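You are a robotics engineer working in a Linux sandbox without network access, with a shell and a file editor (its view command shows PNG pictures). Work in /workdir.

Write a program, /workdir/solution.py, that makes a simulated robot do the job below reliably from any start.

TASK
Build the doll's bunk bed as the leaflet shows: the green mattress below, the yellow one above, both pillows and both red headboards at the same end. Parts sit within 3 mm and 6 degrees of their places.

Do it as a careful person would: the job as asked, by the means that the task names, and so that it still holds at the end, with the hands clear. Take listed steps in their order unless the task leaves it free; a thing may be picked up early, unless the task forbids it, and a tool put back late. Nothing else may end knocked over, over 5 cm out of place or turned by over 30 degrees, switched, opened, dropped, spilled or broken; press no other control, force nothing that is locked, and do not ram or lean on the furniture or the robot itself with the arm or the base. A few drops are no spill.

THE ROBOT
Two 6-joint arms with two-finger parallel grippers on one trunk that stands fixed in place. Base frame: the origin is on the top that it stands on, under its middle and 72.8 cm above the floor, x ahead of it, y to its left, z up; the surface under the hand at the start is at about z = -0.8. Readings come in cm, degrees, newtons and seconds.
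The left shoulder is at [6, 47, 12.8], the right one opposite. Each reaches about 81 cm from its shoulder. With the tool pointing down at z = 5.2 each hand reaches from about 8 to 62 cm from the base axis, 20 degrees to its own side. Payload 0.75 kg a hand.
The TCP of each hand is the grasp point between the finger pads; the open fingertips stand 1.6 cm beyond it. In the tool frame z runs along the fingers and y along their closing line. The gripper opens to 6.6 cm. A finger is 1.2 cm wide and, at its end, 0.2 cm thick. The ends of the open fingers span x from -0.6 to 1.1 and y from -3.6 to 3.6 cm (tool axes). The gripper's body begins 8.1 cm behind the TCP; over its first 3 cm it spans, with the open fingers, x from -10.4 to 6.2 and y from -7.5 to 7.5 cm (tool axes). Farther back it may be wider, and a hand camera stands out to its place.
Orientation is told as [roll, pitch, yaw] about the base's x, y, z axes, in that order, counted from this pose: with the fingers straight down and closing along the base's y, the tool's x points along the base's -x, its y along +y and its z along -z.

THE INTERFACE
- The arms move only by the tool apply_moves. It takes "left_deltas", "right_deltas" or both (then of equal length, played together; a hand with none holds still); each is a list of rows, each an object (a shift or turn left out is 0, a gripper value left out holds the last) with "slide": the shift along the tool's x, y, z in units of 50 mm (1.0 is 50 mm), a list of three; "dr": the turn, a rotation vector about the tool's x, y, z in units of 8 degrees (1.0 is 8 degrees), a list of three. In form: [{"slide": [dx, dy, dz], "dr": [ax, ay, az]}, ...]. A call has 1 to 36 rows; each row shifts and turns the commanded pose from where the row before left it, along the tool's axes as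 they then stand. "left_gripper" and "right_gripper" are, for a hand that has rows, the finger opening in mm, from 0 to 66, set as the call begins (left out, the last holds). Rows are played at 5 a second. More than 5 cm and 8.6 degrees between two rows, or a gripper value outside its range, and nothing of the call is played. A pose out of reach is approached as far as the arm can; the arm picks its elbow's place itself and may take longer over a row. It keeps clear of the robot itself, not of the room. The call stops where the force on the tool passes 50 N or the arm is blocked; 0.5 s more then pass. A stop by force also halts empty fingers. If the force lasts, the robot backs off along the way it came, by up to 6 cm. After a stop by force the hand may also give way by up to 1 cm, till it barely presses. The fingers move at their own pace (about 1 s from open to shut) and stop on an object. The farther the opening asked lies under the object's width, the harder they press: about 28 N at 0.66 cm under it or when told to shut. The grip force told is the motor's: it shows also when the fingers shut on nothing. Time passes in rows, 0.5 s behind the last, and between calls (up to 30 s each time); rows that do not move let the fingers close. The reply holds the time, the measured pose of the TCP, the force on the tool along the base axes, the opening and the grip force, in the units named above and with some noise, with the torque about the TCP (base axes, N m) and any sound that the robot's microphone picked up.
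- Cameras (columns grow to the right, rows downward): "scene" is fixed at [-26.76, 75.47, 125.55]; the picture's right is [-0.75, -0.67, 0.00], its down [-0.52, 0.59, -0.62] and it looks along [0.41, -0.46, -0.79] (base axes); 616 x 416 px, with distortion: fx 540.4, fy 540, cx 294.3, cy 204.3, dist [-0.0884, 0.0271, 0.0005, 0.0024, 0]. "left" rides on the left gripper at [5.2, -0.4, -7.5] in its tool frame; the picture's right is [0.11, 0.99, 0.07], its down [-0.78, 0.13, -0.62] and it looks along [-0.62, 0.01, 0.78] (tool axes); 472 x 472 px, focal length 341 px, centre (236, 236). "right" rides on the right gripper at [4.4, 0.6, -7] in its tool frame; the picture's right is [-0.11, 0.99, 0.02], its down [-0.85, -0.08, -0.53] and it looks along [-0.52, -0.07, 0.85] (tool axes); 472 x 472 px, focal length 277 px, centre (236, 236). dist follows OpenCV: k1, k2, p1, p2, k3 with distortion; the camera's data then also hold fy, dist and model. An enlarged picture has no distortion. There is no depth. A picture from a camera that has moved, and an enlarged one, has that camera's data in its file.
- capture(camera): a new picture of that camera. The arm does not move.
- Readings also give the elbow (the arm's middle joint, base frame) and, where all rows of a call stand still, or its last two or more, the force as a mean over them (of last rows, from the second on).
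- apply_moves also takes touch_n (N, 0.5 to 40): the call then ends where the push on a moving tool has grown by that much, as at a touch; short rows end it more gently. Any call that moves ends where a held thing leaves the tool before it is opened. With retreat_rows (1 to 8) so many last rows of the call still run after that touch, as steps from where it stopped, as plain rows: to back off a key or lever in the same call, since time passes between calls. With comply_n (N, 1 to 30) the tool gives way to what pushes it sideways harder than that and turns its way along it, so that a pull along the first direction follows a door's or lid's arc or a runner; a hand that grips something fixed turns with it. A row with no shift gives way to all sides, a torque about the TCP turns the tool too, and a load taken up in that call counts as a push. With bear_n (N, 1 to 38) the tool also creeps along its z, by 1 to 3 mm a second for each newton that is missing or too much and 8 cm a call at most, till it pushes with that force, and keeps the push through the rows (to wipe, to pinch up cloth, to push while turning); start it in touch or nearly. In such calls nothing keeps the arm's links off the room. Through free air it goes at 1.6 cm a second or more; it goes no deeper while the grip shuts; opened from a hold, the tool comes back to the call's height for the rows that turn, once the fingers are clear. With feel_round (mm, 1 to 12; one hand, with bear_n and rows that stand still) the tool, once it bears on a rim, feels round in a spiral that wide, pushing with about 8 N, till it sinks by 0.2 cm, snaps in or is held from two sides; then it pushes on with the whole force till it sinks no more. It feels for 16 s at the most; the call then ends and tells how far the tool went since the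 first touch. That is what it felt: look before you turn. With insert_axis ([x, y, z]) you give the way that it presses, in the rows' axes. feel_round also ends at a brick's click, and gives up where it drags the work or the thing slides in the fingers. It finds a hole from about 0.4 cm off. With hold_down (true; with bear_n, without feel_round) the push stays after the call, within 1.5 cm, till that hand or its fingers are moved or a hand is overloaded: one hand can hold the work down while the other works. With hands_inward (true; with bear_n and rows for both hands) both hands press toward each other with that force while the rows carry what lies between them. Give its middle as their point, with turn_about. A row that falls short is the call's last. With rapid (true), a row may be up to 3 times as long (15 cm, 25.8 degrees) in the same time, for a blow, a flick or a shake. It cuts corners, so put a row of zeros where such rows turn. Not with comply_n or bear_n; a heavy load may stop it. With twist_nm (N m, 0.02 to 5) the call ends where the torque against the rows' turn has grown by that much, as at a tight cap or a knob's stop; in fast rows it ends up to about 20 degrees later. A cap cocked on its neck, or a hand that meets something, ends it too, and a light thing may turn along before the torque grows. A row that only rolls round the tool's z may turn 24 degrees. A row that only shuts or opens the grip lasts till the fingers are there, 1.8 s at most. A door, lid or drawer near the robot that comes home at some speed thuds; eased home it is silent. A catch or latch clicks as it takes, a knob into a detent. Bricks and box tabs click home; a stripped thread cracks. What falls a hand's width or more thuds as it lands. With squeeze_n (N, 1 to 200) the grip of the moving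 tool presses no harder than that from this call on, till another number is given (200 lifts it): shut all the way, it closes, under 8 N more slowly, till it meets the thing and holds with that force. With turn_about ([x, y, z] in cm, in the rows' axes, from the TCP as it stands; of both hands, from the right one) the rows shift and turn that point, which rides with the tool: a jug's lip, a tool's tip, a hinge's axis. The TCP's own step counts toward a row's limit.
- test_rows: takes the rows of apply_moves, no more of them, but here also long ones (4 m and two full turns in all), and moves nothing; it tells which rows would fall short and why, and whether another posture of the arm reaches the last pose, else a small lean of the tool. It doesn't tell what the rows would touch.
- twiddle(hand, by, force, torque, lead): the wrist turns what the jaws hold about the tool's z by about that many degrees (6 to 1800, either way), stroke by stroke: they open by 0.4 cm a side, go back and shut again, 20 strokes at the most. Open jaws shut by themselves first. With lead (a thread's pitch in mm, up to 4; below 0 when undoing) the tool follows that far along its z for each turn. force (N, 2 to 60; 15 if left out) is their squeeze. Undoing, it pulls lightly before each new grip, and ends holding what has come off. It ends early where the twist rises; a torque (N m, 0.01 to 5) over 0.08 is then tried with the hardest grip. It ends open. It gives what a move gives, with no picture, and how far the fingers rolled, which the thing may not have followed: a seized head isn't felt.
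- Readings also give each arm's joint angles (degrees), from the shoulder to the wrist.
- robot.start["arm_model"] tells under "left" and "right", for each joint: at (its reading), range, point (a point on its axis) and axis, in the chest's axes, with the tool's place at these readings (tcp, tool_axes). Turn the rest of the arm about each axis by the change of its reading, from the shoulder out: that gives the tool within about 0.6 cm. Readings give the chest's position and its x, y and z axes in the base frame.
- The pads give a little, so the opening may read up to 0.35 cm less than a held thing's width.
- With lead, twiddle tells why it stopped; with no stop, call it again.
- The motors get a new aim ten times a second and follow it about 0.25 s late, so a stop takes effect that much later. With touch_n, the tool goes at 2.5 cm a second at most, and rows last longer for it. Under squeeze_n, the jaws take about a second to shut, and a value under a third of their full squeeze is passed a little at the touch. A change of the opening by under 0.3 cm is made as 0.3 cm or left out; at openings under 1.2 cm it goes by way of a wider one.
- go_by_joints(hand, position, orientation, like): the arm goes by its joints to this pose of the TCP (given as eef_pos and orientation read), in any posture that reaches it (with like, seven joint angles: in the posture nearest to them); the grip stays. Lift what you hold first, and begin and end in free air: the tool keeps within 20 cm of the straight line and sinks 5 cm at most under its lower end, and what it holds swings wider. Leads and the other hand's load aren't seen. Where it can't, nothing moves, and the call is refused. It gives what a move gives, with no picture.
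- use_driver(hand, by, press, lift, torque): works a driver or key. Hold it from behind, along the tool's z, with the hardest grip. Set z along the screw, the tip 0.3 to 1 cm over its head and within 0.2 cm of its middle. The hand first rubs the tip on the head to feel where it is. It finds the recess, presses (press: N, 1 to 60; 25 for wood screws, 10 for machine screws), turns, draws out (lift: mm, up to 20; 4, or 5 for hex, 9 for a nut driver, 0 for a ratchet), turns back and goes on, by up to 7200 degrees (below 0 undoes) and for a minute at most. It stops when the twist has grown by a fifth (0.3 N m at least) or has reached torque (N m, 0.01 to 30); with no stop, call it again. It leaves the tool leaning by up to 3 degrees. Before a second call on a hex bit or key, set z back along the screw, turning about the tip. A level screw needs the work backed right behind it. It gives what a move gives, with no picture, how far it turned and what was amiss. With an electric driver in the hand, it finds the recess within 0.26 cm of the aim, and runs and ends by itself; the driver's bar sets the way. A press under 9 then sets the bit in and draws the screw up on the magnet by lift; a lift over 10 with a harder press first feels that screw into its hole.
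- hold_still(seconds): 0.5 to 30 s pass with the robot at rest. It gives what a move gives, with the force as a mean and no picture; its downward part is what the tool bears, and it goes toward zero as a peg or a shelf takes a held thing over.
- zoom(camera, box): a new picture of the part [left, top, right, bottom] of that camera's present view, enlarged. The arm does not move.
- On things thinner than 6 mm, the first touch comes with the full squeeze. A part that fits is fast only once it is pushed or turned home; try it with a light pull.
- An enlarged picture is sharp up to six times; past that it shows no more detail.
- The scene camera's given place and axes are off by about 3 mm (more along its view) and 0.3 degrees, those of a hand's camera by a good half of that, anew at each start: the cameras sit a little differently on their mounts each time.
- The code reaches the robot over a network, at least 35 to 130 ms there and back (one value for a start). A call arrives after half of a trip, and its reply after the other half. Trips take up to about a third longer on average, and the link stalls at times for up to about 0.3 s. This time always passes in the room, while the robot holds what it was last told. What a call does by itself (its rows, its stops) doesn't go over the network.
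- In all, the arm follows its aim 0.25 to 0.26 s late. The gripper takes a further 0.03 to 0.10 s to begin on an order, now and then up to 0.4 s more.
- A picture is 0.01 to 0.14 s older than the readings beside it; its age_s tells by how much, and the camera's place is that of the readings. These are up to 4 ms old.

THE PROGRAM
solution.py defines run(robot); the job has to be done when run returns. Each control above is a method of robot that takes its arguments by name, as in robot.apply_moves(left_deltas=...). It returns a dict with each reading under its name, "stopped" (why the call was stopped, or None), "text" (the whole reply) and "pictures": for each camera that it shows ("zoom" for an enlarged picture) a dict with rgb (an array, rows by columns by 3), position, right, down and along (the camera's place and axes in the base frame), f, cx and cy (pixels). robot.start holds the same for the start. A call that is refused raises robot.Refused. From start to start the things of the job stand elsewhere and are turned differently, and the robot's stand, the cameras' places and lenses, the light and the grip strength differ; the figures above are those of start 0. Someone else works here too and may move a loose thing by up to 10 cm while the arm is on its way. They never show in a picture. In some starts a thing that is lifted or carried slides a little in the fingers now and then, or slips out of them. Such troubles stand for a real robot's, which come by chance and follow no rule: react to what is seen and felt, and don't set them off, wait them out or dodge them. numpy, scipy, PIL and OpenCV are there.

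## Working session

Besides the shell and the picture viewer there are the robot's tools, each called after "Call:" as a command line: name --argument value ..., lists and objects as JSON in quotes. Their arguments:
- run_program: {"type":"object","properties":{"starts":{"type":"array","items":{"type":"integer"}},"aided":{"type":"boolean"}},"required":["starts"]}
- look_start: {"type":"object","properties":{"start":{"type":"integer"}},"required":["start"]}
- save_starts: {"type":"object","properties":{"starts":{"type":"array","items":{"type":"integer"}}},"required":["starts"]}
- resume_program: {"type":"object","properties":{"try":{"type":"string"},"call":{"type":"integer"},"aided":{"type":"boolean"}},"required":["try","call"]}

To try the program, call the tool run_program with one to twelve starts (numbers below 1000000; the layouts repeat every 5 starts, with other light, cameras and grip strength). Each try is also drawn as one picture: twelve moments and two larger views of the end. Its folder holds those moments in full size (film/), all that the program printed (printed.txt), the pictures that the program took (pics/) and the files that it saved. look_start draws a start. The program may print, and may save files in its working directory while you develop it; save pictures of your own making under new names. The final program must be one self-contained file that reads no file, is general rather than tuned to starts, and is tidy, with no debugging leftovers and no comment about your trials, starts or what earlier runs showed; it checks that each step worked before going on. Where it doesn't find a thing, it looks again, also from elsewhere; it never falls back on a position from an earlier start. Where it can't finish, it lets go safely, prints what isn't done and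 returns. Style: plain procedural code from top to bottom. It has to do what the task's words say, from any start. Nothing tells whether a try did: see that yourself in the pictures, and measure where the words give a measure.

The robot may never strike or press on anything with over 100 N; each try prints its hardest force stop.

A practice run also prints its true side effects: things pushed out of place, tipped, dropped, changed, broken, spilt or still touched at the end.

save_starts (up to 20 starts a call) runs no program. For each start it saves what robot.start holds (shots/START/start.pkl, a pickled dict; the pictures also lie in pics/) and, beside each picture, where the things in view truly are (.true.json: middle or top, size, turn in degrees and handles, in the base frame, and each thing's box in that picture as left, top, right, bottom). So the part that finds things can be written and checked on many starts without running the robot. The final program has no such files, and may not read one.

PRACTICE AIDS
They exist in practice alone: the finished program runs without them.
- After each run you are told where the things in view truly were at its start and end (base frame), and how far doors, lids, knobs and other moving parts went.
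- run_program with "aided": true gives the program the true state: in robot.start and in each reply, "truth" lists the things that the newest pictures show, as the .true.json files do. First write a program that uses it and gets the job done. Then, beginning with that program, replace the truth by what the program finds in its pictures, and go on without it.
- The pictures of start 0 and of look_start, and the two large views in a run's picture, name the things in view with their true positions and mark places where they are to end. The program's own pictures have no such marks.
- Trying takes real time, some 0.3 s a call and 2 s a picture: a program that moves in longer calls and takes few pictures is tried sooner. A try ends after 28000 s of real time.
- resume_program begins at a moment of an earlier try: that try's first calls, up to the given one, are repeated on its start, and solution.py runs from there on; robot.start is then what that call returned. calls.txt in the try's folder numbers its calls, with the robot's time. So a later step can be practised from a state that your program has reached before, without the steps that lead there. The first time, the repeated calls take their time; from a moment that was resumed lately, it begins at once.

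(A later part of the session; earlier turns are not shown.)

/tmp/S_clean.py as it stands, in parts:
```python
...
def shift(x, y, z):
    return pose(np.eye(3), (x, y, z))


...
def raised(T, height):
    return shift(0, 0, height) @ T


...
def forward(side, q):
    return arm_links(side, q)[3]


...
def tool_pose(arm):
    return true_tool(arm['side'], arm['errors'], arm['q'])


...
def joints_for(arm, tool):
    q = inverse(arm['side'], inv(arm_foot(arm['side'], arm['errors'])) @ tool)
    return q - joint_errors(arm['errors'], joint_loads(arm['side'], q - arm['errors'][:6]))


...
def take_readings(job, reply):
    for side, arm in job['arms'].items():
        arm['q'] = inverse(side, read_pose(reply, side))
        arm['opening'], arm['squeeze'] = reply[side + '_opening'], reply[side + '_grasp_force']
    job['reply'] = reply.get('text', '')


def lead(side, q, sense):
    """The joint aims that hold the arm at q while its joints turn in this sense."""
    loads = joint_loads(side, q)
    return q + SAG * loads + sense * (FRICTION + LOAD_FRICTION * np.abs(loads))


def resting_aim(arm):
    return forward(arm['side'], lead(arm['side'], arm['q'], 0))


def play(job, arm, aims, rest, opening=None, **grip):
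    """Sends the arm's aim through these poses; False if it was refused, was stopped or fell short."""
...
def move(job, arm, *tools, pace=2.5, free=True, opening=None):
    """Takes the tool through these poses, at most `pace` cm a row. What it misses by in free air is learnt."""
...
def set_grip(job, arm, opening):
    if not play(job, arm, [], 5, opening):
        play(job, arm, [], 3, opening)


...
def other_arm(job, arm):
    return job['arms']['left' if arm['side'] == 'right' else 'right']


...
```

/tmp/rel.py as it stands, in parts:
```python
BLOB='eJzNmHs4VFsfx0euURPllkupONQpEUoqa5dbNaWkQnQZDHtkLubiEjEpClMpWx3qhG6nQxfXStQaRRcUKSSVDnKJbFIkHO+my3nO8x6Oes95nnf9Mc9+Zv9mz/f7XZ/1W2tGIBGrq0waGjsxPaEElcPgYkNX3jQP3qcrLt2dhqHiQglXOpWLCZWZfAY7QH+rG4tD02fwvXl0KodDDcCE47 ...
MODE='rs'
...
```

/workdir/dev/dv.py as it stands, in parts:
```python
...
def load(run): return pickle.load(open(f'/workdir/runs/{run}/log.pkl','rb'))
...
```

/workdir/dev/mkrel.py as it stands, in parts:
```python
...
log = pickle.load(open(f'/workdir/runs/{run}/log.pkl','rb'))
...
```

```bash
cd /workdir && cat dev/mkrel.py dev/res.sh build.sh dev/debug.py; ls runs | tail -30
```

```text
# mkrel.py RUN STATECALL T_OF_LAST_MOVE_INDEX MODE : builds a release experiment
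import sys, pickle, base64, zlib, subprocess, numpy as np
sys.path.insert(0,'/workdir/dev')
run, call, mode = sys.argv[1], int(sys.argv[2]), sys.argv[3]
import S
n, job = pickle.load(open(f'/workdir/runs/{run}/state{call}.pkl','rb'))
log = pickle.load(open(f'/workdir/runs/{run}/log.pkl','rb'))
lines = open(f'/workdir/runs/{run}/log.txt').read().split('\n')
k = -1; on = False
for l in lines:
    if '    move ' in l: k += 1
    if 'STEP' in l and l.endswith(f'call {call}'): on = True
    if on and 'ease True' in l: break
m = log['moves'][k]; print(m['side'], m['T'][:3,3])
arm = job['arms'][m['side']]; g = m['goals'][-1]
arm['aim'] = S.forward(m['side'], S.lead(m['side'], g, np.sign(g - m['q0'])))
job.pop('shapes')
blob = base64.b64encode(zlib.compress(pickle.dumps((job, m['side'])))).decode()
open('/tmp/rel.py','w').write(f"\nBLOB='{blob}'\nMODE='{mode}'\n" + open('/workdir/dev/x_release.py').read())
subprocess.run(['/workdir/build.sh','/tmp/rel.py'])
#!/bin/bash
# res.sh RUN CALL [STOP_AT]: builds a debug program that resumes from that state
cd /workdir; python3 -c "
import base64,zlib
print('RESUME =',repr(base64.b64encode(zlib.compress(open('runs/$1/state$2.pkl','rb').read()))))
print('STOP_AT = ${3:-None}')" > /tmp/resume.py; ./build.sh dev/debug.py /tmp/resume.py
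#!/bin/bash
# build.sh [extra files]: concatenates src into solution.py
cd /workdir; cat src/a_base.py src/b_shapes.py src/c_vision.py src/d_*.py "$@" > solution.py; cp solution.py dev/S.py; python3 -m py_compile solution.py; rm -rf __pycache__


# ---- debug hooks (dev only)
import pickle, time
np.set_printoptions(suppress=True, linewidth=200, precision=2)
_DBG = dict(n=0, log=open('log.txt', 'w'), moves=[], truth={}, t0=time.time(), job=None, pics=[])
def dbg(*a):
    a = ['[' + ' '.join('%g' % (round(float(v), 2) + 0) for v in x) + ']' if isinstance(x, np.ndarray) and x.ndim == 1 else x for x in a]
    print(f"[{time.time()-_DBG['t0']:.0f}/{time.process_time():.0f}]", *a, file=_DBG['log'], flush=True)
def _wrap(name):
    def deco(f):
        orig = globals()[name]
        globals()[name] = lambda *a, **k: f(orig, *a, **k)
    return deco
@_wrap('make_picture')
def _(orig, shot, camera, covers=()):
    p = orig(shot, camera, covers); _DBG['n'] += 1; p['id'] = _DBG['n']
    _DBG['pics'].append(dict(id=p['id'], png=cv2.imencode('.png', shot['rgb'])[1], f=shot['f'], cx=shot['cx'], cy=shot['cy'], camera=camera.copy(), covers=list(covers), fits=[]))
    return p
@_wrap('fit')
def _(orig, shape, guess, pictures, spread, reach=0.5, covers=(), about=None):
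    T, s = orig(shape, guess, pictures, spread, reach, covers, about)
    for p in pictures:
        _DBG['pics'][p['id'] - 1]['fits'].append(dict(shape=shape, guess=guess, T=T, score=s, camera=p['camera'].copy(), spread=spread, reach=reach, covers=list(covers), about=about, ids=[q['id'] for q in pictures]))
    return T, s
@_wrap('take_readings')
def _(orig, job, reply):
    _DBG['job'] = job; _DBG['reply'] = reply
    if reply.get('stopped') or 'out of reach' in reply.get('text', '') or 'sound' in reply.get('text', ''): dbg('!!', reply.get('stopped'), [l for l in reply['text'].split('\n') if not l.startswith(('left_', 'right_', 'chest', 'truth'))])
    return orig(job, reply)
@_wrap('move')
def _(orig, job, arm, *tools, **k):
    q0 = arm['q']; r = orig(job, arm, *tools, **k); T = tool_pose(arm); tool = tools[-1]
    _DBG['moves'].append(dict(side=arm['side'], q0=q0, goals=[joints_for(arm, t) for t in tools], q=arm['q'], tool=tool, T=T, k=k))
    dbg('    move', arm['side'][0], *[t[:3, 3].round(1) for t in tools], 'miss', T[:3, 3] - tool[:3, 3], to_six(T @ inv(tool))[3:].round(1), 'F', _DBG['reply'][arm['side'] + '_wrist_force'], 't', _DBG['reply']['t'])
    return r
@_wrap('solve_errors')
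def _(orig, job, s):
    r = orig(job, s); dbg('cal', r.round(1), round(job['size'], 4), to_six(job['bed'])); return r
def _dump():
    job = {k: v for k, v in _DBG['job'].items() if k != 'robot'}
    pickle.dump(dict(pics=_DBG['pics'], moves=_DBG['moves'], job=job, truth=_DBG['job']['robot'].start.get('truth'), extra=_DBG.get('extra')), open('log.pkl', 'wb'))
def _last(n): return ' '.join(f"#{p['id']}:" + ','.join('%.2f' % f['score'] for f in p['fits'][-5:]) for p in _DBG['pics'][n:])
@_wrap('spot')
def _(orig, job, arm, kind, *a, **k):
    n = _DBG['n']; m = len(job['things']); r = orig(job, arm, kind, *a, **k)
    if _DBG['n'] > n: dbg('spot', kind, _last(n), '->', *[to_six(t['pose']).round(1) for t in job['things'][m:]])
    return r
@_wrap('plan_grip')
def _(orig, job, thing, *a, **k):
    r = orig(job, thing, *a, **k)
    dbg('plan', thing['kind'], r and (round(float(r[0]), 2), r[1]['side'], 'lean', round(float(np.degrees(np.arcsin(r[3][2, 0]))))), r and joints_for(r[1], thing['pose'] @ r[2] @ r[3]).round()); return r
@_wrap('look_closely')
def _(orig, job, arm, thing, *a, **k):
    n = _DBG['n']; T = thing['pose']; r = orig(job, arm, thing, *a, **k); dbg('  look', r, _last(n), to_six(inv(T) @ thing['pose'])); return r
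@_wrap('follow_bed')
def _(orig, job, *a):
    thing = top_frame(job)[0]; n = _DBG['n']; T = thing['pose']; r = orig(job, *a); d = to_six(inv(T) @ thing['pose'])
    if not r or norm(d[:3]) > 0.05 or abs(d[5]) > .3: dbg('  bed', r, _last(n), d)
    return r
def _off(job, thing, step):
    return min((to_six(inv(seat_of(job, step)) @ thing['pose'] @ a) for a in KINDS[thing['kind']]['same']), key=lambda s: norm(s[3:]))
@_wrap('measure_grip')
def _(orig, job, arm, thing, step, *k):
    n = _DBG['n']; G = thing['grip']; r = orig(job, arm, thing, step, *k); seat = seat_of(job, step); ps = _DBG['pics'][n:]
    if not ps or not ps[0]['fits']: dbg('  meas False'); return r
    m = 1; sc = max(f['score'] for f in ps[0]['fits'][m:])
    dbg('  meas', r, arm['opening'], f"#{ps[0]['id']}:{'/'.join('%d' % (100 * f['score']) for f in ps[0]['fits'][:m])},{ps[1]['fits'][0]['score']:.2f} n{len(ps[0]['fits'])-m}:{sc:.2f}", 'd', to_six(inv(thing['grip']) @ G).round(1), 'off', _off(job, thing, step), 'reg', seat[:3, :3].T @ arm['bias']); return r
@_wrap('ease_in')
def _(orig, job, arm, thing, seat, *a):
    n = len(_DBG['moves']); _DBG['ease'] = (thing, seat[0], []); r = orig(job, arm, thing, seat, *a)
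    dbg('  ease', r, 'draws', len(_DBG['moves']) - n, *_DBG['ease'][2], 'end', key_offsets(job, thing, seat[-1], tool_pose(arm) @ inv(thing['grip'])).mean(0)); _DBG['ease'] = None; return r
@_wrap('sink')
def _(orig, job, arm, depth):
    e = _DBG.get('ease')
    if e and not e[2]: e[2].append(key_offsets(job, e[0], e[1], tool_pose(arm) @ inv(e[0]['grip'])).mean(0))
    orig(job, arm, depth)
    if e: e[2].append(key_offsets(job, e[0], e[1], tool_pose(arm) @ inv(e[0]['grip'])).mean(0))
@_wrap('set_grip')
def _(orig, job, arm, o, *a):
    r = orig(job, arm, o, *a); dbg('    grip', round(o, 2), arm['opening'], _DBG['reply'][arm['side'] + '_grasp_force']); return r
@_wrap('pick_up')
def _(orig, job, arm, thing, *a, **k):
    r = orig(job, arm, thing, *a, **k); dbg('PICK', thing['kind'], r, arm['opening']); return r
@_wrap('sits_right')
def _(orig, job, arm, thing, step, *a, **k):
    n = _DBG['n']; r = orig(job, arm, thing, step, *a, **k); dbg('SEAT', thing['kind'], r, _last(n).split()[0], _off(job, thing, step)); return r
@_wrap('forget')
def _(orig, job, thing): dbg('FORGET', thing['kind'], thing['pose'][:3, 3]); return orig(job, thing)
@_wrap('put_back')
def _(orig, job, arm, thing): dbg('PUTBACK', thing['kind']); return orig(job, arm, thing)
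class _Count:
    def __init__(self, r): self._r = r; self.n = 0
    def __getattr__(self, k):
        v = getattr(self._r, k)
        if k in ('start', 'Refused'): return v
        def f(*a, **kw):
            self.n += 1; r = v(*a, **kw)
            if r.get('truth'): _DBG.setdefault('extra', []).append((self.n, _DBG['n'] + 1, k, r['truth']))
            return r
        return f
@_wrap('try_step')
def _(orig, job, step, *a, **k):
    n = job['robot'].n; dbg('STEP', step, 'call', n)
    pickle.dump((n, {k: v for k, v in job.items() if k != 'robot'}), open(f'state{n}.pkl', 'wb'))
    if globals().get('STOP_AT') is not None and STEPS.index(step) >= STOP_AT: raise SystemExit
    return orig(job, step, *a, **k)
@_wrap('start_job')
def _(orig, robot):
    if robot.start['t'] < 5: return orig(robot)
    import base64, zlib
    robot.n, job = pickle.loads(zlib.decompress(base64.b64decode(RESUME))); job['robot'] = robot; job['resumed'] = True
    job['shapes'] = make_shapes(job['size']); _DBG['job'] = job
    return job
@_wrap('calibrate')
def _(orig, job, *a):
    r = job.get('resumed') or orig(job, *a)
    dbg('calibrated' if r else 'CALFAIL', *[np.abs(arm['errors'] / ERROR_SPREAD).max().round(1) for arm in job['arms'].values()]); return r
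@_wrap('run')
def _(orig, robot):
    try: return orig(_Count(robot))
    except SystemExit: pass
    except Exception:
        import traceback; dbg(traceback.format_exc()); print('CRASH', traceback.format_exc()[-600:])
    finally: _dump()
034_start53
035_start53
036_start51
036_start52
036_start54
036_start55
036_start56
036_start57
036_start58
036_start59
037_start60
037_start61
037_start62
037_start63
037_start64
037_start65
037_start66
037_start67
038_start61
039_start61
040_start68
040_start69
040_start70
040_start71
040_start72
040_start73
040_start74
040_start75
040_start76
040_start77
```

```bash
cd /workdir && cat dev/x_release.py; sed -n 236,258p runs/040_start70/calls.txt | cut -c1-260
```

```text
import pickle, base64, zlib
np.set_printoptions(suppress=True, linewidth=200, precision=2)
def run(robot):
    job, side = pickle.loads(zlib.decompress(base64.b64decode(BLOB))); job['robot'] = robot
    arm = job['arms'][side]; other = other_arm(job, arm)['side']
    def show(tag):
        h = robot.apply_moves(**{side + '_deltas': [{'slide': [0, 0, 0]}] * 3}); take_readings(job, h)
        r = robot.capture(camera=other)
        posts = [t for t in r['truth'] if 'post' in t['name']]
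        print(tag, tool_pose(arm)[:3, 3], h.get(side + '_wrist_force'), arm['opening'], arm['squeeze'], [(t['centre'], t['tilt']) for t in posts if t['centre'][1] > 3 and t['centre'][0] < 24 or t['centre'][2] < 3], [t['yaw'] for t in posts])
    show('start')
    if 'r' in MODE:
        play(job, arm, [resting_aim(arm)], 1); show('rest')
    if 'u' in MODE:
        up = np.sign(joints_for(arm, raised(tool_pose(arm), 1)) - arm['q'])
        play(job, arm, [forward(side, lead(side, arm['q'], up))], 1); show('unload')
    if 's' in MODE:
        for n in (8, 2):
            robot.apply_moves(**{side + '_deltas': [{'slide': [0, 0, 0]}] * 3}, squeeze_n=n); show('sq%d' % n)
        robot.apply_moves(**{side + '_deltas': [{'slide': [0, 0, 0]}] * 5, side + '_gripper': 37.2})
    else:
        set_grip(job, arm, 3.72)
    show('open')
    move(job, arm, tool_pose(arm) @ shift(0, 0, -3.5), pace=1.2, free=False); show('up')
236 407.2 s zoom
237 407.2 s zoom
238 407.4 s zoom
239 410.1 s apply_moves
240 412.7 s apply_moves
241 414.0 s apply_moves
242 416.2 s apply_moves
243 416.2 s zoom
244 416.3 s zoom
245 416.4 s zoom
246 416.6 s zoom
247 417.6 s apply_moves
248 418.8 s apply_moves
249 419.9 s apply_moves
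250 421.1 s apply_moves
251 423.1 s apply_moves
252 423.8 s apply_moves
253 426.0 s apply_moves
254 427.9 s apply_moves
255 428.0 s zoom
256 428.1 s zoom
257 428.1 s zoom
258 428.3 s zoom
```

```bash
cd /workdir && awk '/call 221/{f=1} f{print; n++} n>32{exit}' runs/040_start70/log.txt | cut -c1-230; echo; awk '/call 138/{f=1} f{print; n++} n>32{exit}' runs/040_start71/log.txt | cut -c1-230
```

```text
[550/89] STEP ('post', 'lower frame', (8.2, 3.7, 3.6)) call 221
[551/90] plan post (0.08, 'left', 'lean', -5) [-27 -74 104 3 53 12]
[554/90]     move l [38.3 31.6 12.5] [38.3 31.6 10.9] miss [-0.12 0.03 0.11] [0.1 0 -0.2] F [0.1, -0.4, 3.0] t 390.1
[555/90]   look True #111:0.90,0.90,0.90,0.90,0.90 [-0.01 -0.02 0.22 0.04 -0.17 -0.08]
[556/90]     move l [38.3 31.6 10.1] miss [0.04 0.01 0.05] [0.1 0 0] F [0.1, -0.3, 2.8] t 391.7
[557/90]     move l [38.5 31.5 7.7] miss [0.09 -0.04 -0.02] [0.1 -0.2 0] F [1.6, -0.2, 2.7] t 393.8
[560/90]     grip 0 1.16 32.8
[562/90]     move l [38.6 31.4 11.1] miss [0.07 0.15 -0.1] [-0.1 0 0.2] F [0.5, -0.1, -3.8] t 398.4
[562/90] PICK post True 1.16
[569/90]     move l [38.6 31.6 14] [21.2 9.3 14] [21.2 9.3 12.5] miss [0.07 0.03 0.07] [-0.2 -0.1 -0.2] F [0.3, 0.1, 2.4] t 404.4
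[572/90]   meas True 1.16 #113:88,0.91 n1:0.85 d [0.1 0.1 0 -0.2 0.2 0.1] off [0.09 -0.12 3.72 -0.18 0.07 -0.19] reg [-0.05 0.08 0.03]
[574/90]     move l [21.2 9.2 12.5] [21.2 9.2 10.7] miss [0.16 -0.09 -0.06] [-0.1 -0.3 0.2] F [0.4, -1.1, 3.6] t 407.0
[577/91]   meas True 1.16 #117:89,0.88 n1:0.85 d [0 0 0 0.1 -0.2 0] off [-0.14 -0.16 1.84 -0.12 0.5 0.19] reg [-0.05 0.06 0.02]
[580/91]     move l [21.2 9.2 12.2] [21.2 9.2 10.3] miss [-0.1 0.06 0.03] [0.3 0.1 -0.1] F [0.3, -0.8, 3.4] t 410.1
[582/91]     move l [21.2 9.2 12.2] [21.2 9.2 10.3] miss [0.03 -0.01 -0.07] [-0.1 0 0] F [-0.3, -0.9, 3.0] t 412.7
[587/91]     move l [21.2 9.2 8.6] miss [0.06 -0.19 0.28] [-0.5 -0.1 0.2] F [1.5, -2.5, 12.9] t 416.2
[587/91]   ease True draws 3 [-0.02 -0.03 1.41] [0.12 0.03 0.73] end [-0.26 -0.05 0.03]
[590/91]   meas True 1.18 #121:77,0.89 n1:0.89 d [-0.1 0 -0.1 0.2 3.4 0] off [-0.21 0.01 0.08 0.2 -2.8 0.37] reg [-0.06 0.06 -0.02]
[602/91]     grip 3.72 3.75 0.0
[604/91]     move l [21.3 9.3 12.3] miss [-0.01 0.13 -0.2] [0 -0.1 0.1] F [-0.6, 0.2, -4.3] t 426.0
[605/91]     grip 6.6 6.55 0.1
[607/91]   bed True #127:0.91 [0.03 0.1 0 0 0 -0.49]
[609/92]     move l [21.4 9.4 16.2] miss [0.13 0.04 -0.09] [0.1 -0.1 0.4] F [0.0, -0.3, -4.0] t 430.2
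[612/92]     move l [21.5 9.5 20.1] miss [0.13 0 -0.06] [0 -0.2 -0.1] F [0.5, -0.9, -4.2] t 432.6
[612/92] FORGET post [21.27 9.45 6.39]
[612/92] SEAT post False #125:0.85,0.24,0.25 [-0.26 -0.04 0.08 0.21 -2.8 0.9]
[612/92] STEP ('post', 'lower frame', (8.2, 3.7, 3.6)) call 264
[617/92]     move l [21.7 9.5 30] [18.9 9.3 30] miss [0.03 -0.03 0.02] [-0.1 -0.1 -0.2] F [-2.0, 7.2, -6.1] t 438.6
[627/97] spot post #134:0.35,0.34,0.35,0.36,0.35 ->
[630/97]     move l [20.4 17.4 30] [20.4 17.4 28.9] miss [-0.13 0.03 -0.13] [0 0.2 0.3] F [4.7, -5.1, 4.2] t 447.6
[645/105] spot post #136:0.03,0.36,0.36,0.02,0.06 #137:0.35,0.33,0.34,0.33,0.35 #138:0.33,0.32,0.35,0.33,0.36 #139:0.34,0.33,0.35,0.33,0.35 ->
[648/105]     move l [7.5 16.1 28.8] [7.5 16.1 28] miss [0.12 -0.01 -0.03] [0 0.1 0.1] F [-0.9, -0.3, 3.0] t 459.1
[651/105]     move r [10.6 -13.9 29.7] [19.4 -20.1 29.7] miss [-0.14 0.07 -0.07] [-0.1 -0.1 0.3] F [-2.4, -4.1, -4.3] t 463.1

[373/53] STEP ('post', 'lower frame', (-8.2, 3.7, 3.6)) call 138
[373/54] plan post (0.31, 'left', 'lean', -10) [-33 -62 87 -3 58 36]
[374/55] plan post (0.27, 'left', 'lean', -10) [-38 -59 82 -2 59 29]
[375/55] plan post (0.3, 'left', 'lean', -10) [-41 -55 75 -2 62 34]
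[379/56]     move l [42.1 18.7 12.3] [42.1 18.7 11.3] miss [-0.11 -0.13 -0.19] [0 0.2 0.1] F [0.3, -1.3, 3.3] t 277.2
[380/56]   look True #69:0.87,0.87,0.87,0.87,0.87 [0.05 0 0 0.01 -0.21 -0.01]
[381/56]     move l [42.2 18.6 10.3] miss [-0.02 0.06 -0.18] [0.1 0.1 0.2] F [-0.2, -0.5, 3.3] t 278.7
[382/56]     move l [42.4 18.2 7.8] miss [0.05 0.1 -0.02] [0 0.1 0.1] F [-0.1, -0.2, 2.9] t 280.9
[384/56]     grip 0 1.2 32.8
[389/56]     move l [42.4 18.2 11.2] miss [0.09 0.08 -0.17] [0.1 -0.1 -0.1] F [0.3, 0.1, -4.2] t 285.4
[389/56] PICK post True 1.2
[389/56]   bed True #70:0.86 [-0.04 0.03 0 0 0 0.01]
[398/56]     move l [42.5 18.3 12.9] [20.3 18.3 12.9] [20.3 -8.9 12.9] miss [0.13 -0.07 0.07] [-0.2 0 0.4] F [-3.1, 14.1, -2.8] t 294.3
[400/56]   meas True 1.2 #71:86,0.80 n1:0.90 d [0.1 0 0 0.3 -0.3 0] off [0 -0.13 3.78 0.24 0.51 0.46] reg [-0.06 -0.02 -0.06]
[402/56]     move l [20.3 -9 12.8] [20.3 -9 11] miss [-0.01 0.12 -0.49] [0.3 0.1 -0.1] F [4.9, -15.5, 1.5] t 296.9
[404/56]   meas True 1.2 #75:91,0.78 n1:0.88 d [0 0 -0.1 0 0 0.1] off [0.08 0.02 1.44 0.22 -0.26 -0.06] reg [-0.02 -0.02 -0.11]
[407/56]     move l [20.3 -9 12.4] [20.3 -9 10.6] miss [-0.07 -0.04 -0.18] [0.1 0.1 0] F [1.7, -5.2, 2.6] t 299.9
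[409/56]     move l [20.3 -9 12.4] [20.3 -9 10.6] miss [-0.08 0.08 -0.06] [0.3 0.1 -0.1] F [1.0, -5.0, 2.8] t 302.6
[412/56]     move l [20.3 -9 12.4] [20.3 -9 10.6] miss [-0.01 -0.14 0.35] [-0.3 -0.1 -0.2] F [0.2, -2.0, 2.6] t 305.2
[416/56]     move l [20.3 -9 8.8] miss [0.02 0.08 1.33] [-1 0 0] F [1.4, -9.6, 6.5] t 308.9
[416/56]   ease True draws 4 [-0.18 -0.02 1.84] [-0.09 0.02 1.18] end [-0.04 -0.03 1.08]
[419/57]   meas True 1.2 #79:86,0.77 n1:0.88 d [0 0 0 0 0.2 0] off [0.05 -0.03 1.02 -0.1 0.86 -0.11] reg [-0.02 0 -0.08]
[421/57]     move l [20.3 -8.9 11.6] miss [0.08 0.04 0.26] [-0.1 -0.3 0] F [0.0, 0.3, -4.2] t 311.1
[423/57]     move l [20.3 -9 12.8] [20.3 -9 11] miss [-0.05 -0.01 0.68] [-0.5 -0.3 -0.1] F [0.5, -0.5, 2.7] t 313.4
[425/57]   meas True 1.2 #83:88,0.79 n1:0.91 d [0 0 0 0 -0.1 0] off [-0.01 0.06 2.59 -0.25 0.62 -0.19] reg [-0.05 -0.01 -0.06]
[428/57]     move l [20.3 -9 12.5] [20.3 -9 10.6] miss [0.05 0.06 -0.39] [0.4 0.2 -0.1] F [-0.1, 2.7, 0.3] t 316.2
[431/57]     move l [20.3 -9 12.5] [20.3 -9 10.6] miss [-0.05 0.13 -0.48] [0.4 0.3 0] F [-3.3, 11.0, -2.8] t 319.0
[434/57]     move l [20.3 -9 12.5] [20.3 -9 10.6] miss [-0.03 -0.07 -0.27] [-0.2 0 0.1] F [1.1, -4.1, 2.7] t 321.8
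[439/57]     move l [20.3 -9 8.9] miss [-0.02 0.03 0.29] [0 0 0.2] F [1.2, -7.0, 10.0] t 325.5
[439/57]   ease True draws 4 [-0.1 0.02 1.23] [-0.07 0.04 1.22] end [0.02 0.03 0.04]
[441/57]   bed True #89:0.78 [0.07 -0.04 0 0 0 0.13]
[442/57]   meas True 1.2 #87:84,0.78 n1:0.88 d [0 0 0 -0.3 0.9 0.1] off [-0.07 -0.01 0.07 -0.33 -0.88 0.07] reg [-0.1 0.01 -0.07]
[451/57]     grip 3.74 3.76 0.0
```

```bash
cd /workdir && cat > dev/x_release.py <<'EOF'
import pickle, base64, zlib
np.set_printoptions(suppress=True, linewidth=200, precision=2)
def run(robot):
    job, side = pickle.loads(zlib.decompress(base64.b64decode(BLOB))); job['robot'] = robot
    arm = job['arms'][side]; other = other_arm(job, arm)['side']
    last = {}
    am = robot.apply_moves
    class R:
        Refused = robot.Refused
        def apply_moves(self, **k):
            last['r'] = am(**k); return last['r']
        hold_still = robot.hold_still
    job['robot'] = R()
    def show(tag):
        r = robot.capture(camera=other)
        if side + '_eef_pos' in r: take_readings(job, r)
        p = tool_pose(arm)[:3, 3]
        posts = sorted([t for t in r['truth'] if 'post' in t['name']], key=lambda t: norm(np.array(t['centre'])[:2] - p[:2]))[:1]
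        fr = [t for t in r['truth'] if 'lower' in t['name']]
        print(tag, p, last.get('r', {}).get(side + '_wrist_force'), arm['opening'], arm['squeeze'], [(t['centre'], t['tilt'], t['yaw']) for t in posts + fr], [l for l in last.get('r', {}).get('text', '').split('\n') if not l.startswith(('left_', 'right_', 'chest', 'truth', 't:'))])
    if 'h' in MODE: play(job, arm, [], 1)
    show('start')
    for m in MODE:
        if m == 'r': play(job, arm, [resting_aim(arm)], 1)
        elif m == 'u':
            up = np.sign(joints_for(arm, raised(tool_pose(arm), 1)) - arm['q'])
            play(job, arm, [forward(side, lead(side, arm['q'], up))], 1)
        elif m in 'abc': play(job, arm, [], 3, squeeze_n=dict(a=12, b=5, c=2)[m])
        elif m == 'o': set_grip(job, arm, 3.72)
        elif m == 'n': set_grip(job, arm, 1.75)
        elif m == 'f': play(job, arm, [], 1, squeeze_n=200)
        elif m == 'z': move(job, arm, tool_pose(arm) @ shift(0, 0, -3.5), pace=1.2, free=False)
        else: continue
        show(m)
EOF
python3 dev/mkrel.py 040_start70 221 hofz; python3 - <<'EOF'
import pickle
L=pickle.load(open('/workdir/runs/040_start70/log.pkl','rb'))
print(L.keys())
EOF
ls runs/032*/ ; cat runs/032*/printed.txt | cut -c1-250
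```

```text
left [21.28  9.02  8.86]
dict_keys(['pics', 'moves', 'job', 'truth', 'extra'])
calls.txt
film
film.png
pics
printed.txt
solution.py
start [19.93  8.27  9.68] [0.5, -3.7, 13.6] 1.17 31.0 [([20.0, 8.4, 7.2], 3)] [136.0, 71.0, -148.0, -36.0]
rest [19.93  8.28  9.7 ] [0.3, -1.0, 2.7] 1.17 31.3 [([20.0, 8.4, 7.2], 3)] [136.0, 71.0, -148.0, -36.0]
sq8 [19.95  8.28  9.7 ] [0.1, -0.4, 1.1] 1.22 9.5 [([20.0, 8.4, 7.2], 3)] [136.0, 71.0, -148.0, -36.0]
sq2 [19.96  8.28  9.7 ] [-0.7, 0.5, -0.9] 1.26 4.6 [([20.0, 8.4, 7.2], 3)] [136.0, 71.0, -148.0, -36.0]
open [19.97  8.32  9.72] [-0.7, 0.5, -0.9] 3.76 0.0 [([20.0, 8.6, 7.2], 0)] [136.0, 72.0, -148.0, -36.0]
up [19.96  8.64 13.22] [0.5, 0.0, -4.6] 3.76 0.0 [([20.0, 8.6, 7.2], 0)] [136.0, 72.0, -148.0, -36.0]
```

Call:
resume_program --try "040_start70" --call 250 --aided true

```text
start 70: the program ran to its end; ended at 427 s after 8 calls; force stops 0; side effects: the hand isn't clear of bunk post1; picture: runs/041_start70/film.png
truly, at the start (base frame, cm): bed post middle [39.1, 31.5, 4.9], turned 72.0 degrees; bed post middle [39.4, 27.8, 4.9], turned 76.0 degrees; bed post middle [39.8, 24.1, 4.9], turned 6.0 degrees; bed post middle [40.1, 20.3, 4.9], turned -174.0 degrees; upper bunk frame middle [30.9, 23.9, 2.3], turned -95.0 degrees; bed slat middle [23.9, -13.3, 1.1], turned 90.0 degrees; bed slat middle [24.4, -17.9, 1.1], turned -55.0 degrees; bed slat middle [24.8, -22.6, 1.1], turned -85.0 degrees; green mattress middle [20.0, 24.1, 1.3], turned -85.0 degrees; yellow mattress middle [28.8, -30.2, 1.3], turned 5.0 degrees; guard rail middle [37.3, -15.3, 2.3], turned 95.0 degrees; bunk ladder middle [39.3, -26.9, 7.0], turned -85.0 degrees; lower bunk frame middle [25.8, 2.5,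 2.9], turned -85.0 degrees; blue work board middle [32.8, 3.1, 0.6], turned -85.0 degrees; leaflet middle [55.8, 43.9, 12.5], turned -85.0 degrees
truly, at the end (base frame, cm): bed post middle [21.7, 10.1, 6.4], turned 2.0 degrees; bed post middle [22.7, -5.3, 6.4], turned 22.0 degrees; bed post middle [28.6, 10.6, 6.4], turned 29.0 degrees; bed post middle [29.6, -4.8, 6.4], turned 159.0 degrees; upper bunk frame middle [30.9, 23.9, 2.3], turned -95.0 degrees; bed slat middle [23.9, -13.3, 1.1], turned 90.0 degrees; bed slat middle [24.4, -17.9, 1.1], turned -55.0 degrees; bed slat middle [24.8, -22.6, 1.1], turned -85.0 degrees; green mattress middle [25.7, 2.7, 3.6], turned -86.0 degrees; yellow mattress middle [28.8, -30.2, 1.3], turned 5.0 degrees; guard rail middle [37.3, -15.3, 2.3], turned 95.0 degrees; bunk ladder middle [39.3, -26.9, 7.0], turned -85.0 degrees; lower bunk frame middle [25.6, 2.6, 2.9], turned -86.0 degrees; blue work board middle [32.8, 3.1, 0.6], turned -85.0 degrees; grey work board middle [10.4, 1.1, -18.9], turned -85.0 degrees
start [21.36  8.97  8.84] [-0.3, -0.5, 0.5] 1.25 4.5 [([21.8, 9.6, 6.5], 4, 21.0), ([25.9, 2.4, 2.9], 0, -85.0)] ["left joints allow a turn about the tool's z of: [150.0, -190.0]"]
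o [21.36  8.97  8.84] [-0.6, -0.6, -1.0] 3.75 0.1 [([21.7, 10.1, 6.4], 0, 2.0), ([25.6, 2.6, 2.9], 0, -86.0)] ["left joints allow a turn about the tool's z of: [150.0, -190.0]"]
f [21.36  8.97  8.84] [-0.7, -0.9, 0.1] 3.75 0.0 [([21.7, 10.1, 6.4], 0, 2.0), ([25.6, 2.6, 2.9], 0, -86.0)] ["left joints allow a turn about the tool's z of: [150.0, -190.0]"]
z [21.71  9.15 13.31] [-1.1, -1.0, -5.4] 3.75 0.1 [([21.7, 10.1, 6.4], 0, 2.0), ([25.6, 2.6, 2.9], 0, -86.0)] ["left joints allow a turn about the tool's z of: [150.0, -190.0]"]
```

```bash
cd /workdir/dev && awk '/call 138/{f=1} f{n++} n>32{print} n>42{exit}' ../runs/040_start71/log.txt | cut -c1-230; cd /workdir && ./build.sh && cd dev && python3 - <<'EOF'
import pickle, numpy as np, S
np.set_printoptions(suppress=True, linewidth=200, precision=2)
L=pickle.load(open('/workdir/runs/040_start71/log.pkl','rb'))
for i,m in enumerate(L['moves']):
    if m['side']=='left' and np.linalg.norm(m['tool'][:2,3]-(20.3,-9))<1.5:
        print(i, m['goals'][-1], m['q']-m['goals'][-1], m['T'][:3,3]-m['tool'][:3,3])
print(L['job']['arms']['left']['errors'])
EOF
```

```text
[451/57]     grip 3.74 3.76 0.0
[454/57]     move l [20.4 -8.4 12.8] miss [0.18 -0.04 0.57] [-0.1 -0.2 0.1] F [-1.0, -0.1, -3.9] t 335.1
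[455/57]     grip 6.6 6.56 0.0
[457/57]   bed True #93:0.85 [0.12 0.1 0 0 0 -0.7]
[459/58]     move l [20.6 -8.4 17.7] miss [0.12 -0.01 0.53] [-0.2 -0.2 -0.3] F [-3.1, 14.6, -5.4] t 339.3
[462/58]     move l [20.2 -6.6 22.2] miss [0 -0.08 -0.1] [0.2 0.2 0.1] F [0.4, -0.6, -3.6] t 341.5
[462/58] FORGET post [20.38 -8.76 6.71]
[462/58] SEAT post False #91:0.85,0.16,0.16 [-0.22 -0.21 0.07 -0.33 -0.88 0.74]
[462/58] STEP ('post', 'lower frame', (-8.2, 3.7, 3.6)) call 198
[467/58]     move l [19.2 -2.8 27.7] [20.2 15.3 27.7] [8.8 15.3 27.7] miss [-0.12 -0.06 -0.09] [0 0.1 0.1] F [-1.2, -5.1, 3.3] t 349.0
[470/58]     move r [6.4 -15.4 30.2] [17.3 -9.1 30.2] miss [0 -0.11 -0.02] [0.2 0 0] F [-3.6, -8.3, -6.8] t 352.9
51 [-75.47 -36.41  33.09  -0.73  84.11  23.55] [ 0.09  0.13 -0.34  0.05  0.03 -0.35] [ 0.13 -0.07  0.07]
52 [-75.66 -36.02  35.81  -0.37  81.18  23.56] [ 0.04  0.04  0.83 -0.07 -0.49  0.14] [-0.01  0.12 -0.49]
53 [-75.67 -36.06  36.77  -0.34  80.28  23.55] [-0.06  0.22 -0.06 -0.05 -0.03 -0.08] [-0.07 -0.04 -0.18]
54 [-75.67 -36.06  36.77  -0.34  80.28  23.55] [-0.06  0.04 -0.    0.02  0.28  0.02] [-0.08  0.08 -0.06]
55 [-75.67 -36.06  36.77  -0.34  80.28  23.55] [-0.06  0.03 -0.69  0.03  0.3   0.08] [-0.01 -0.14  0.35]
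56 [-75.68 -35.82  39.67  -0.38  77.14  23.73] [ 0.14 -1.45  0.22 -0.25  0.23  0.12] [0.02 0.08 1.33]
57 [-75.52 -37.39  37.27  -0.62  80.1   23.71] [ 0.   -0.27  0.01  0.25  0.06 -0.02] [0.08 0.04 0.26]
58 [-75.67 -36.28  36.34  -0.36  80.74  23.42] [-0.1  -0.58 -0.18  0.16  0.24 -0.06] [-0.05 -0.01  0.68]
59 [-75.62 -35.91  36.41  -0.32  80.39  23.32] [ 0.09  0.34  0.07 -0.08  0.03  0.16] [ 0.05  0.06 -0.39]
60 [-75.62 -35.91  36.41  -0.32  80.39  23.32] [ 0.04  0.13  0.63 -0.15 -0.28  0.02] [-0.05  0.13 -0.48]
61 [-75.62 -35.91  36.41  -0.32  80.39  23.32] [-0.05 -0.03  0.59 -0.01 -0.79 -0.13] [-0.03 -0.07 -0.27]
62 [-75.64 -35.69  39.35  -0.36  77.24  23.5 ] [-0.01 -0.15 -0.28  0.01  0.42 -0.25] [-0.02  0.03  0.29]
63 [-75.46 -37.6   35.22  -0.15  83.42  23.12] [ 0.12  0.17 -1.39  0.14  1.04 -0.03] [ 0.18 -0.04  0.57]
64 [-75.3  -35.39  21.94   0.12  93.98  22.4 ] [ 0.08  0.42 -1.8   0.11  1.11  0.3 ] [ 0.12 -0.01  0.53]
73 [-76.58 -37.85  35.47   2.54  82.69   3.09] [ 0.02 -0.71  1.1  -0.1  -0.56 -0.03] [-0.06  0.16  0.1 ]
74 [-76.86 -37.43  38.37   3.23  79.37   2.77] [ 0.05  0.48 -0.93 -0.05  0.65  0.13] [ 0.06 -0.08  0.02]
75 [-76.87 -37.45  39.17   3.22  78.62   2.77] [-0.16  0.28 -0.62  0.09  0.52 -0.07] [-0.12 -0.07  0.05]
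76 [-76.87 -37.45  39.17   3.22  78.62   2.77] [-0.04 -0.01 -0.12 -0.07  0.1   0.26] [-0.06 -0.03  0.07]
77 [-76.89 -37.13  41.94   3.22  75.53   2.75] [ 0.03 -0.08 -0.39  0.    0.55 -0.12] [0.02 0.04 0.27]
78 [-76.86 -39.31  38.72   3.22  81.01   2.64] [ 0.05 -0.17  0.42 -0.15 -0.35  0.21] [-0.01  0.02 -0.06]
[ 1.06  0.1   0.33 -3.08 -0.7  -3.57 -0.05 -0.28 -0.    0.26 -0.01  0.07 -0.45  0.   -0.12 -0.03  0.09 -0.09 -0.06 -0.06]
```

```bash
cd /workdir && sed -n 174,190p runs/040_start71/calls.txt; cat > /tmp/e.py <<'EOF'
import re
s=open('/workdir/dev/mkrel.py').read()
s=s.replace("    if on and 'ease True' in l: break","    if on and 'ease True' in l: kk = k\n    if on and 'SEAT' in l: break")
s=s.replace("m = log['moves'][k]","m = log['moves'][kk]")
open('/workdir/dev/mkrel.py','w').write(s)
EOF
python3 /tmp/e.py; python3 dev/mkrel.py 040_start71 138 hofz
```

```text
174 321.8 s apply_moves
175 322.9 s apply_moves
176 325.5 s apply_moves
177 325.5 s zoom
178 325.6 s zoom
179 325.6 s zoom
180 325.8 s zoom
181 326.8 s apply_moves
182 328.0 s apply_moves
183 329.1 s apply_moves
184 330.3 s apply_moves
185 332.2 s apply_moves
186 333.0 s apply_moves
187 335.1 s apply_moves
188 337.1 s apply_moves
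189 337.1 s zoom
190 337.2 s zoom
left [20.32535041 -8.99748397  9.15270066]
```

Call:
resume_program --try "040_start71" --call 184 --aided true

```text
start 71: the program ran to its end; ended at 336 s after 8 calls; force stops 0; side effects: none; picture: runs/042_start71/film.png
truly, at the start (base frame, cm): bed post middle [42.7, 25.9, 5.2], turned -1.0 degrees; bed post middle [42.4, 22.1, 5.2], turned 104.0 degrees; bed post middle [42.1, 18.2, 5.2], turned -67.0 degrees; bed post middle [41.8, 14.4, 5.2], turned -43.0 degrees; upper bunk frame middle [33.8, 21.0, 2.5], turned 84.0 degrees; bed slat middle [19.5, -16.7, 1.3], turned -95.0 degrees; bed slat middle [19.1, -21.5, 1.3], turned 85.0 degrees; bed slat middle [18.7, -26.3, 1.3], turned 85.0 degrees; green mattress middle [22.1, 21.8, 1.5], turned -95.0 degrees; yellow mattress middle [21.5, -34.8, 1.5], turned -5.0 degrees; guard rail middle [32.7, -21.2, 2.5], turned 85.0 degrees; bunk ladder middle [32.7, -33.3, 7.4], turned -95.0 degrees; lower bunk frame middle [24.1, -1.1, 3.1], turned -95.0 degrees; blue work board middle [31.4, -1.7, 0.8], turned -95.0 degrees; leaflet middle [61.0, 34.6, 12.6], turned -95.0 degrees
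truly, at the end (base frame, cm): bed post middle [27.2, -9.3, 6.8], turned -42.0 degrees; bed post middle [42.4, 22.1, 5.2], turned 104.0 degrees; bed post middle [20.1, -8.7, 6.8], turned -96.0 degrees; bed post middle [41.8, 14.4, 5.2], turned -43.0 degrees; upper bunk frame middle [33.8, 21.0, 2.5], turned 84.0 degrees; bed slat middle [19.1, -21.5, 1.3], turned 85.0 degrees; bed slat middle [18.7, -26.3, 1.3], turned 85.0 degrees; green mattress middle [24.1, -1.1, 3.8], turned -94.0 degrees; yellow mattress middle [21.5, -34.8, 1.5], turned -5.0 degrees; guard rail middle [32.7, -21.2, 2.5], turned 85.0 degrees; bunk ladder middle [32.7, -33.3, 7.4], turned -95.0 degrees; lower bunk frame middle [24.2, -1.1, 3.1], turned -94.0 degrees; blue work board middle [31.4, -1.7, 0.8], turned -95.0 degrees
start [20.36 -8.97  9.39] [-0.3, -1.1, -0.4] 1.28 4.1 [([20.1, -8.8, 7.0], 1, -98.0), ([24.2, -1.1, 3.1], 0, -94.0)] ["left joints allow a turn about the tool's z of: [150.0, -190.0]"]
o [20.38 -8.97  9.39] [0.6, -1.1, -0.8] 3.68 0.0 [([20.1, -8.7, 6.8], 0, -96.0), ([24.2, -1.1, 3.1], 0, -94.0)] ["left joints allow a turn about the tool's z of: [150.0, -190.0]"]
f [20.38 -8.97  9.39] [0.5, -0.2, -1.0] 3.68 0.0 [([20.1, -8.7, 6.8], 0, -96.0), ([24.2, -1.1, 3.1], 0, -94.0)] ["left joints allow a turn about the tool's z of: [150.0, -190.0]"]
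z [20.39 -8.49 14.97] [-0.2, -0.7, -4.9] 3.68 0.1 [([20.1, -8.7, 6.8], 0, -96.0), ([24.2, -1.1, 3.1], 0, -94.0)] ["left joints allow a turn about the tool's z of: [150.0, -190.0]"]
```

```bash
cd /workdir; python3 dev/mkrel.py 040_start71 138 h
```

```text
left [20.33 -9.    9.15]
```

Call:
resume_program --try "040_start71" --call 186 --aided true

```text
start 71: the program ran to its end; ended at 334 s after 2 calls; force stops 0; side effects: none; picture: runs/043_start71/film.png
truly, at the start (base frame, cm): bed post middle [42.7, 25.9, 5.2], turned -1.0 degrees; bed post middle [42.4, 22.1, 5.2], turned 104.0 degrees; bed post middle [42.1, 18.2, 5.2], turned -67.0 degrees; bed post middle [41.8, 14.4, 5.2], turned -43.0 degrees; upper bunk frame middle [33.8, 21.0, 2.5], turned 84.0 degrees; bed slat middle [19.5, -16.7, 1.3], turned -95.0 degrees; bed slat middle [19.1, -21.5, 1.3], turned 85.0 degrees; bed slat middle [18.7, -26.3, 1.3], turned 85.0 degrees; green mattress middle [22.1, 21.8, 1.5], turned -95.0 degrees; yellow mattress middle [21.5, -34.8, 1.5], turned -5.0 degrees; guard rail middle [32.7, -21.2, 2.5], turned 85.0 degrees; bunk ladder middle [32.7, -33.3, 7.4], turned -95.0 degrees; lower bunk frame middle [24.1, -1.1, 3.1], turned -95.0 degrees; blue work board middle [31.4, -1.7, 0.8], turned -95.0 degrees; leaflet middle [61.0, 34.6, 12.6], turned -95.0 degrees
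truly, at the end (base frame, cm): bed post middle [27.0, -9.2, 6.8], turned -45.0 degrees; bed post middle [42.4, 22.1, 5.2], turned 104.0 degrees; bed post middle [22.8, -12.9, 0.9], turned 53.0 degrees; bed post middle [41.8, 14.4, 5.2], turned -43.0 degrees; upper bunk frame middle [33.8, 21.0, 2.5], turned 84.0 degrees; bed slat middle [19.1, -21.5, 1.3], turned 85.0 degrees; bed slat middle [18.7, -26.3, 1.3], turned 85.0 degrees; green mattress middle [24.1, -1.1, 3.8], turned -94.0 degrees; yellow mattress middle [21.5, -34.8, 1.5], turned -5.0 degrees; guard rail middle [32.7, -21.2, 2.5], turned 85.0 degrees; bunk ladder middle [32.7, -33.3, 7.4], turned -95.0 degrees; lower bunk frame middle [24.1, -1.0, 3.1], turned -95.0 degrees; blue work board middle [31.4, -1.7, 0.8], turned -95.0 degrees
start [20.38 -8.97  9.39] [-0.2, -1.1, -0.3] 3.76 0.0 [([22.8, -12.9, 0.9], 90, 53.0), ([24.1, -1.0, 3.1], 0, -95.0)] ["left joints allow a turn about the tool's z of: [150.0, -190.0]"]
```

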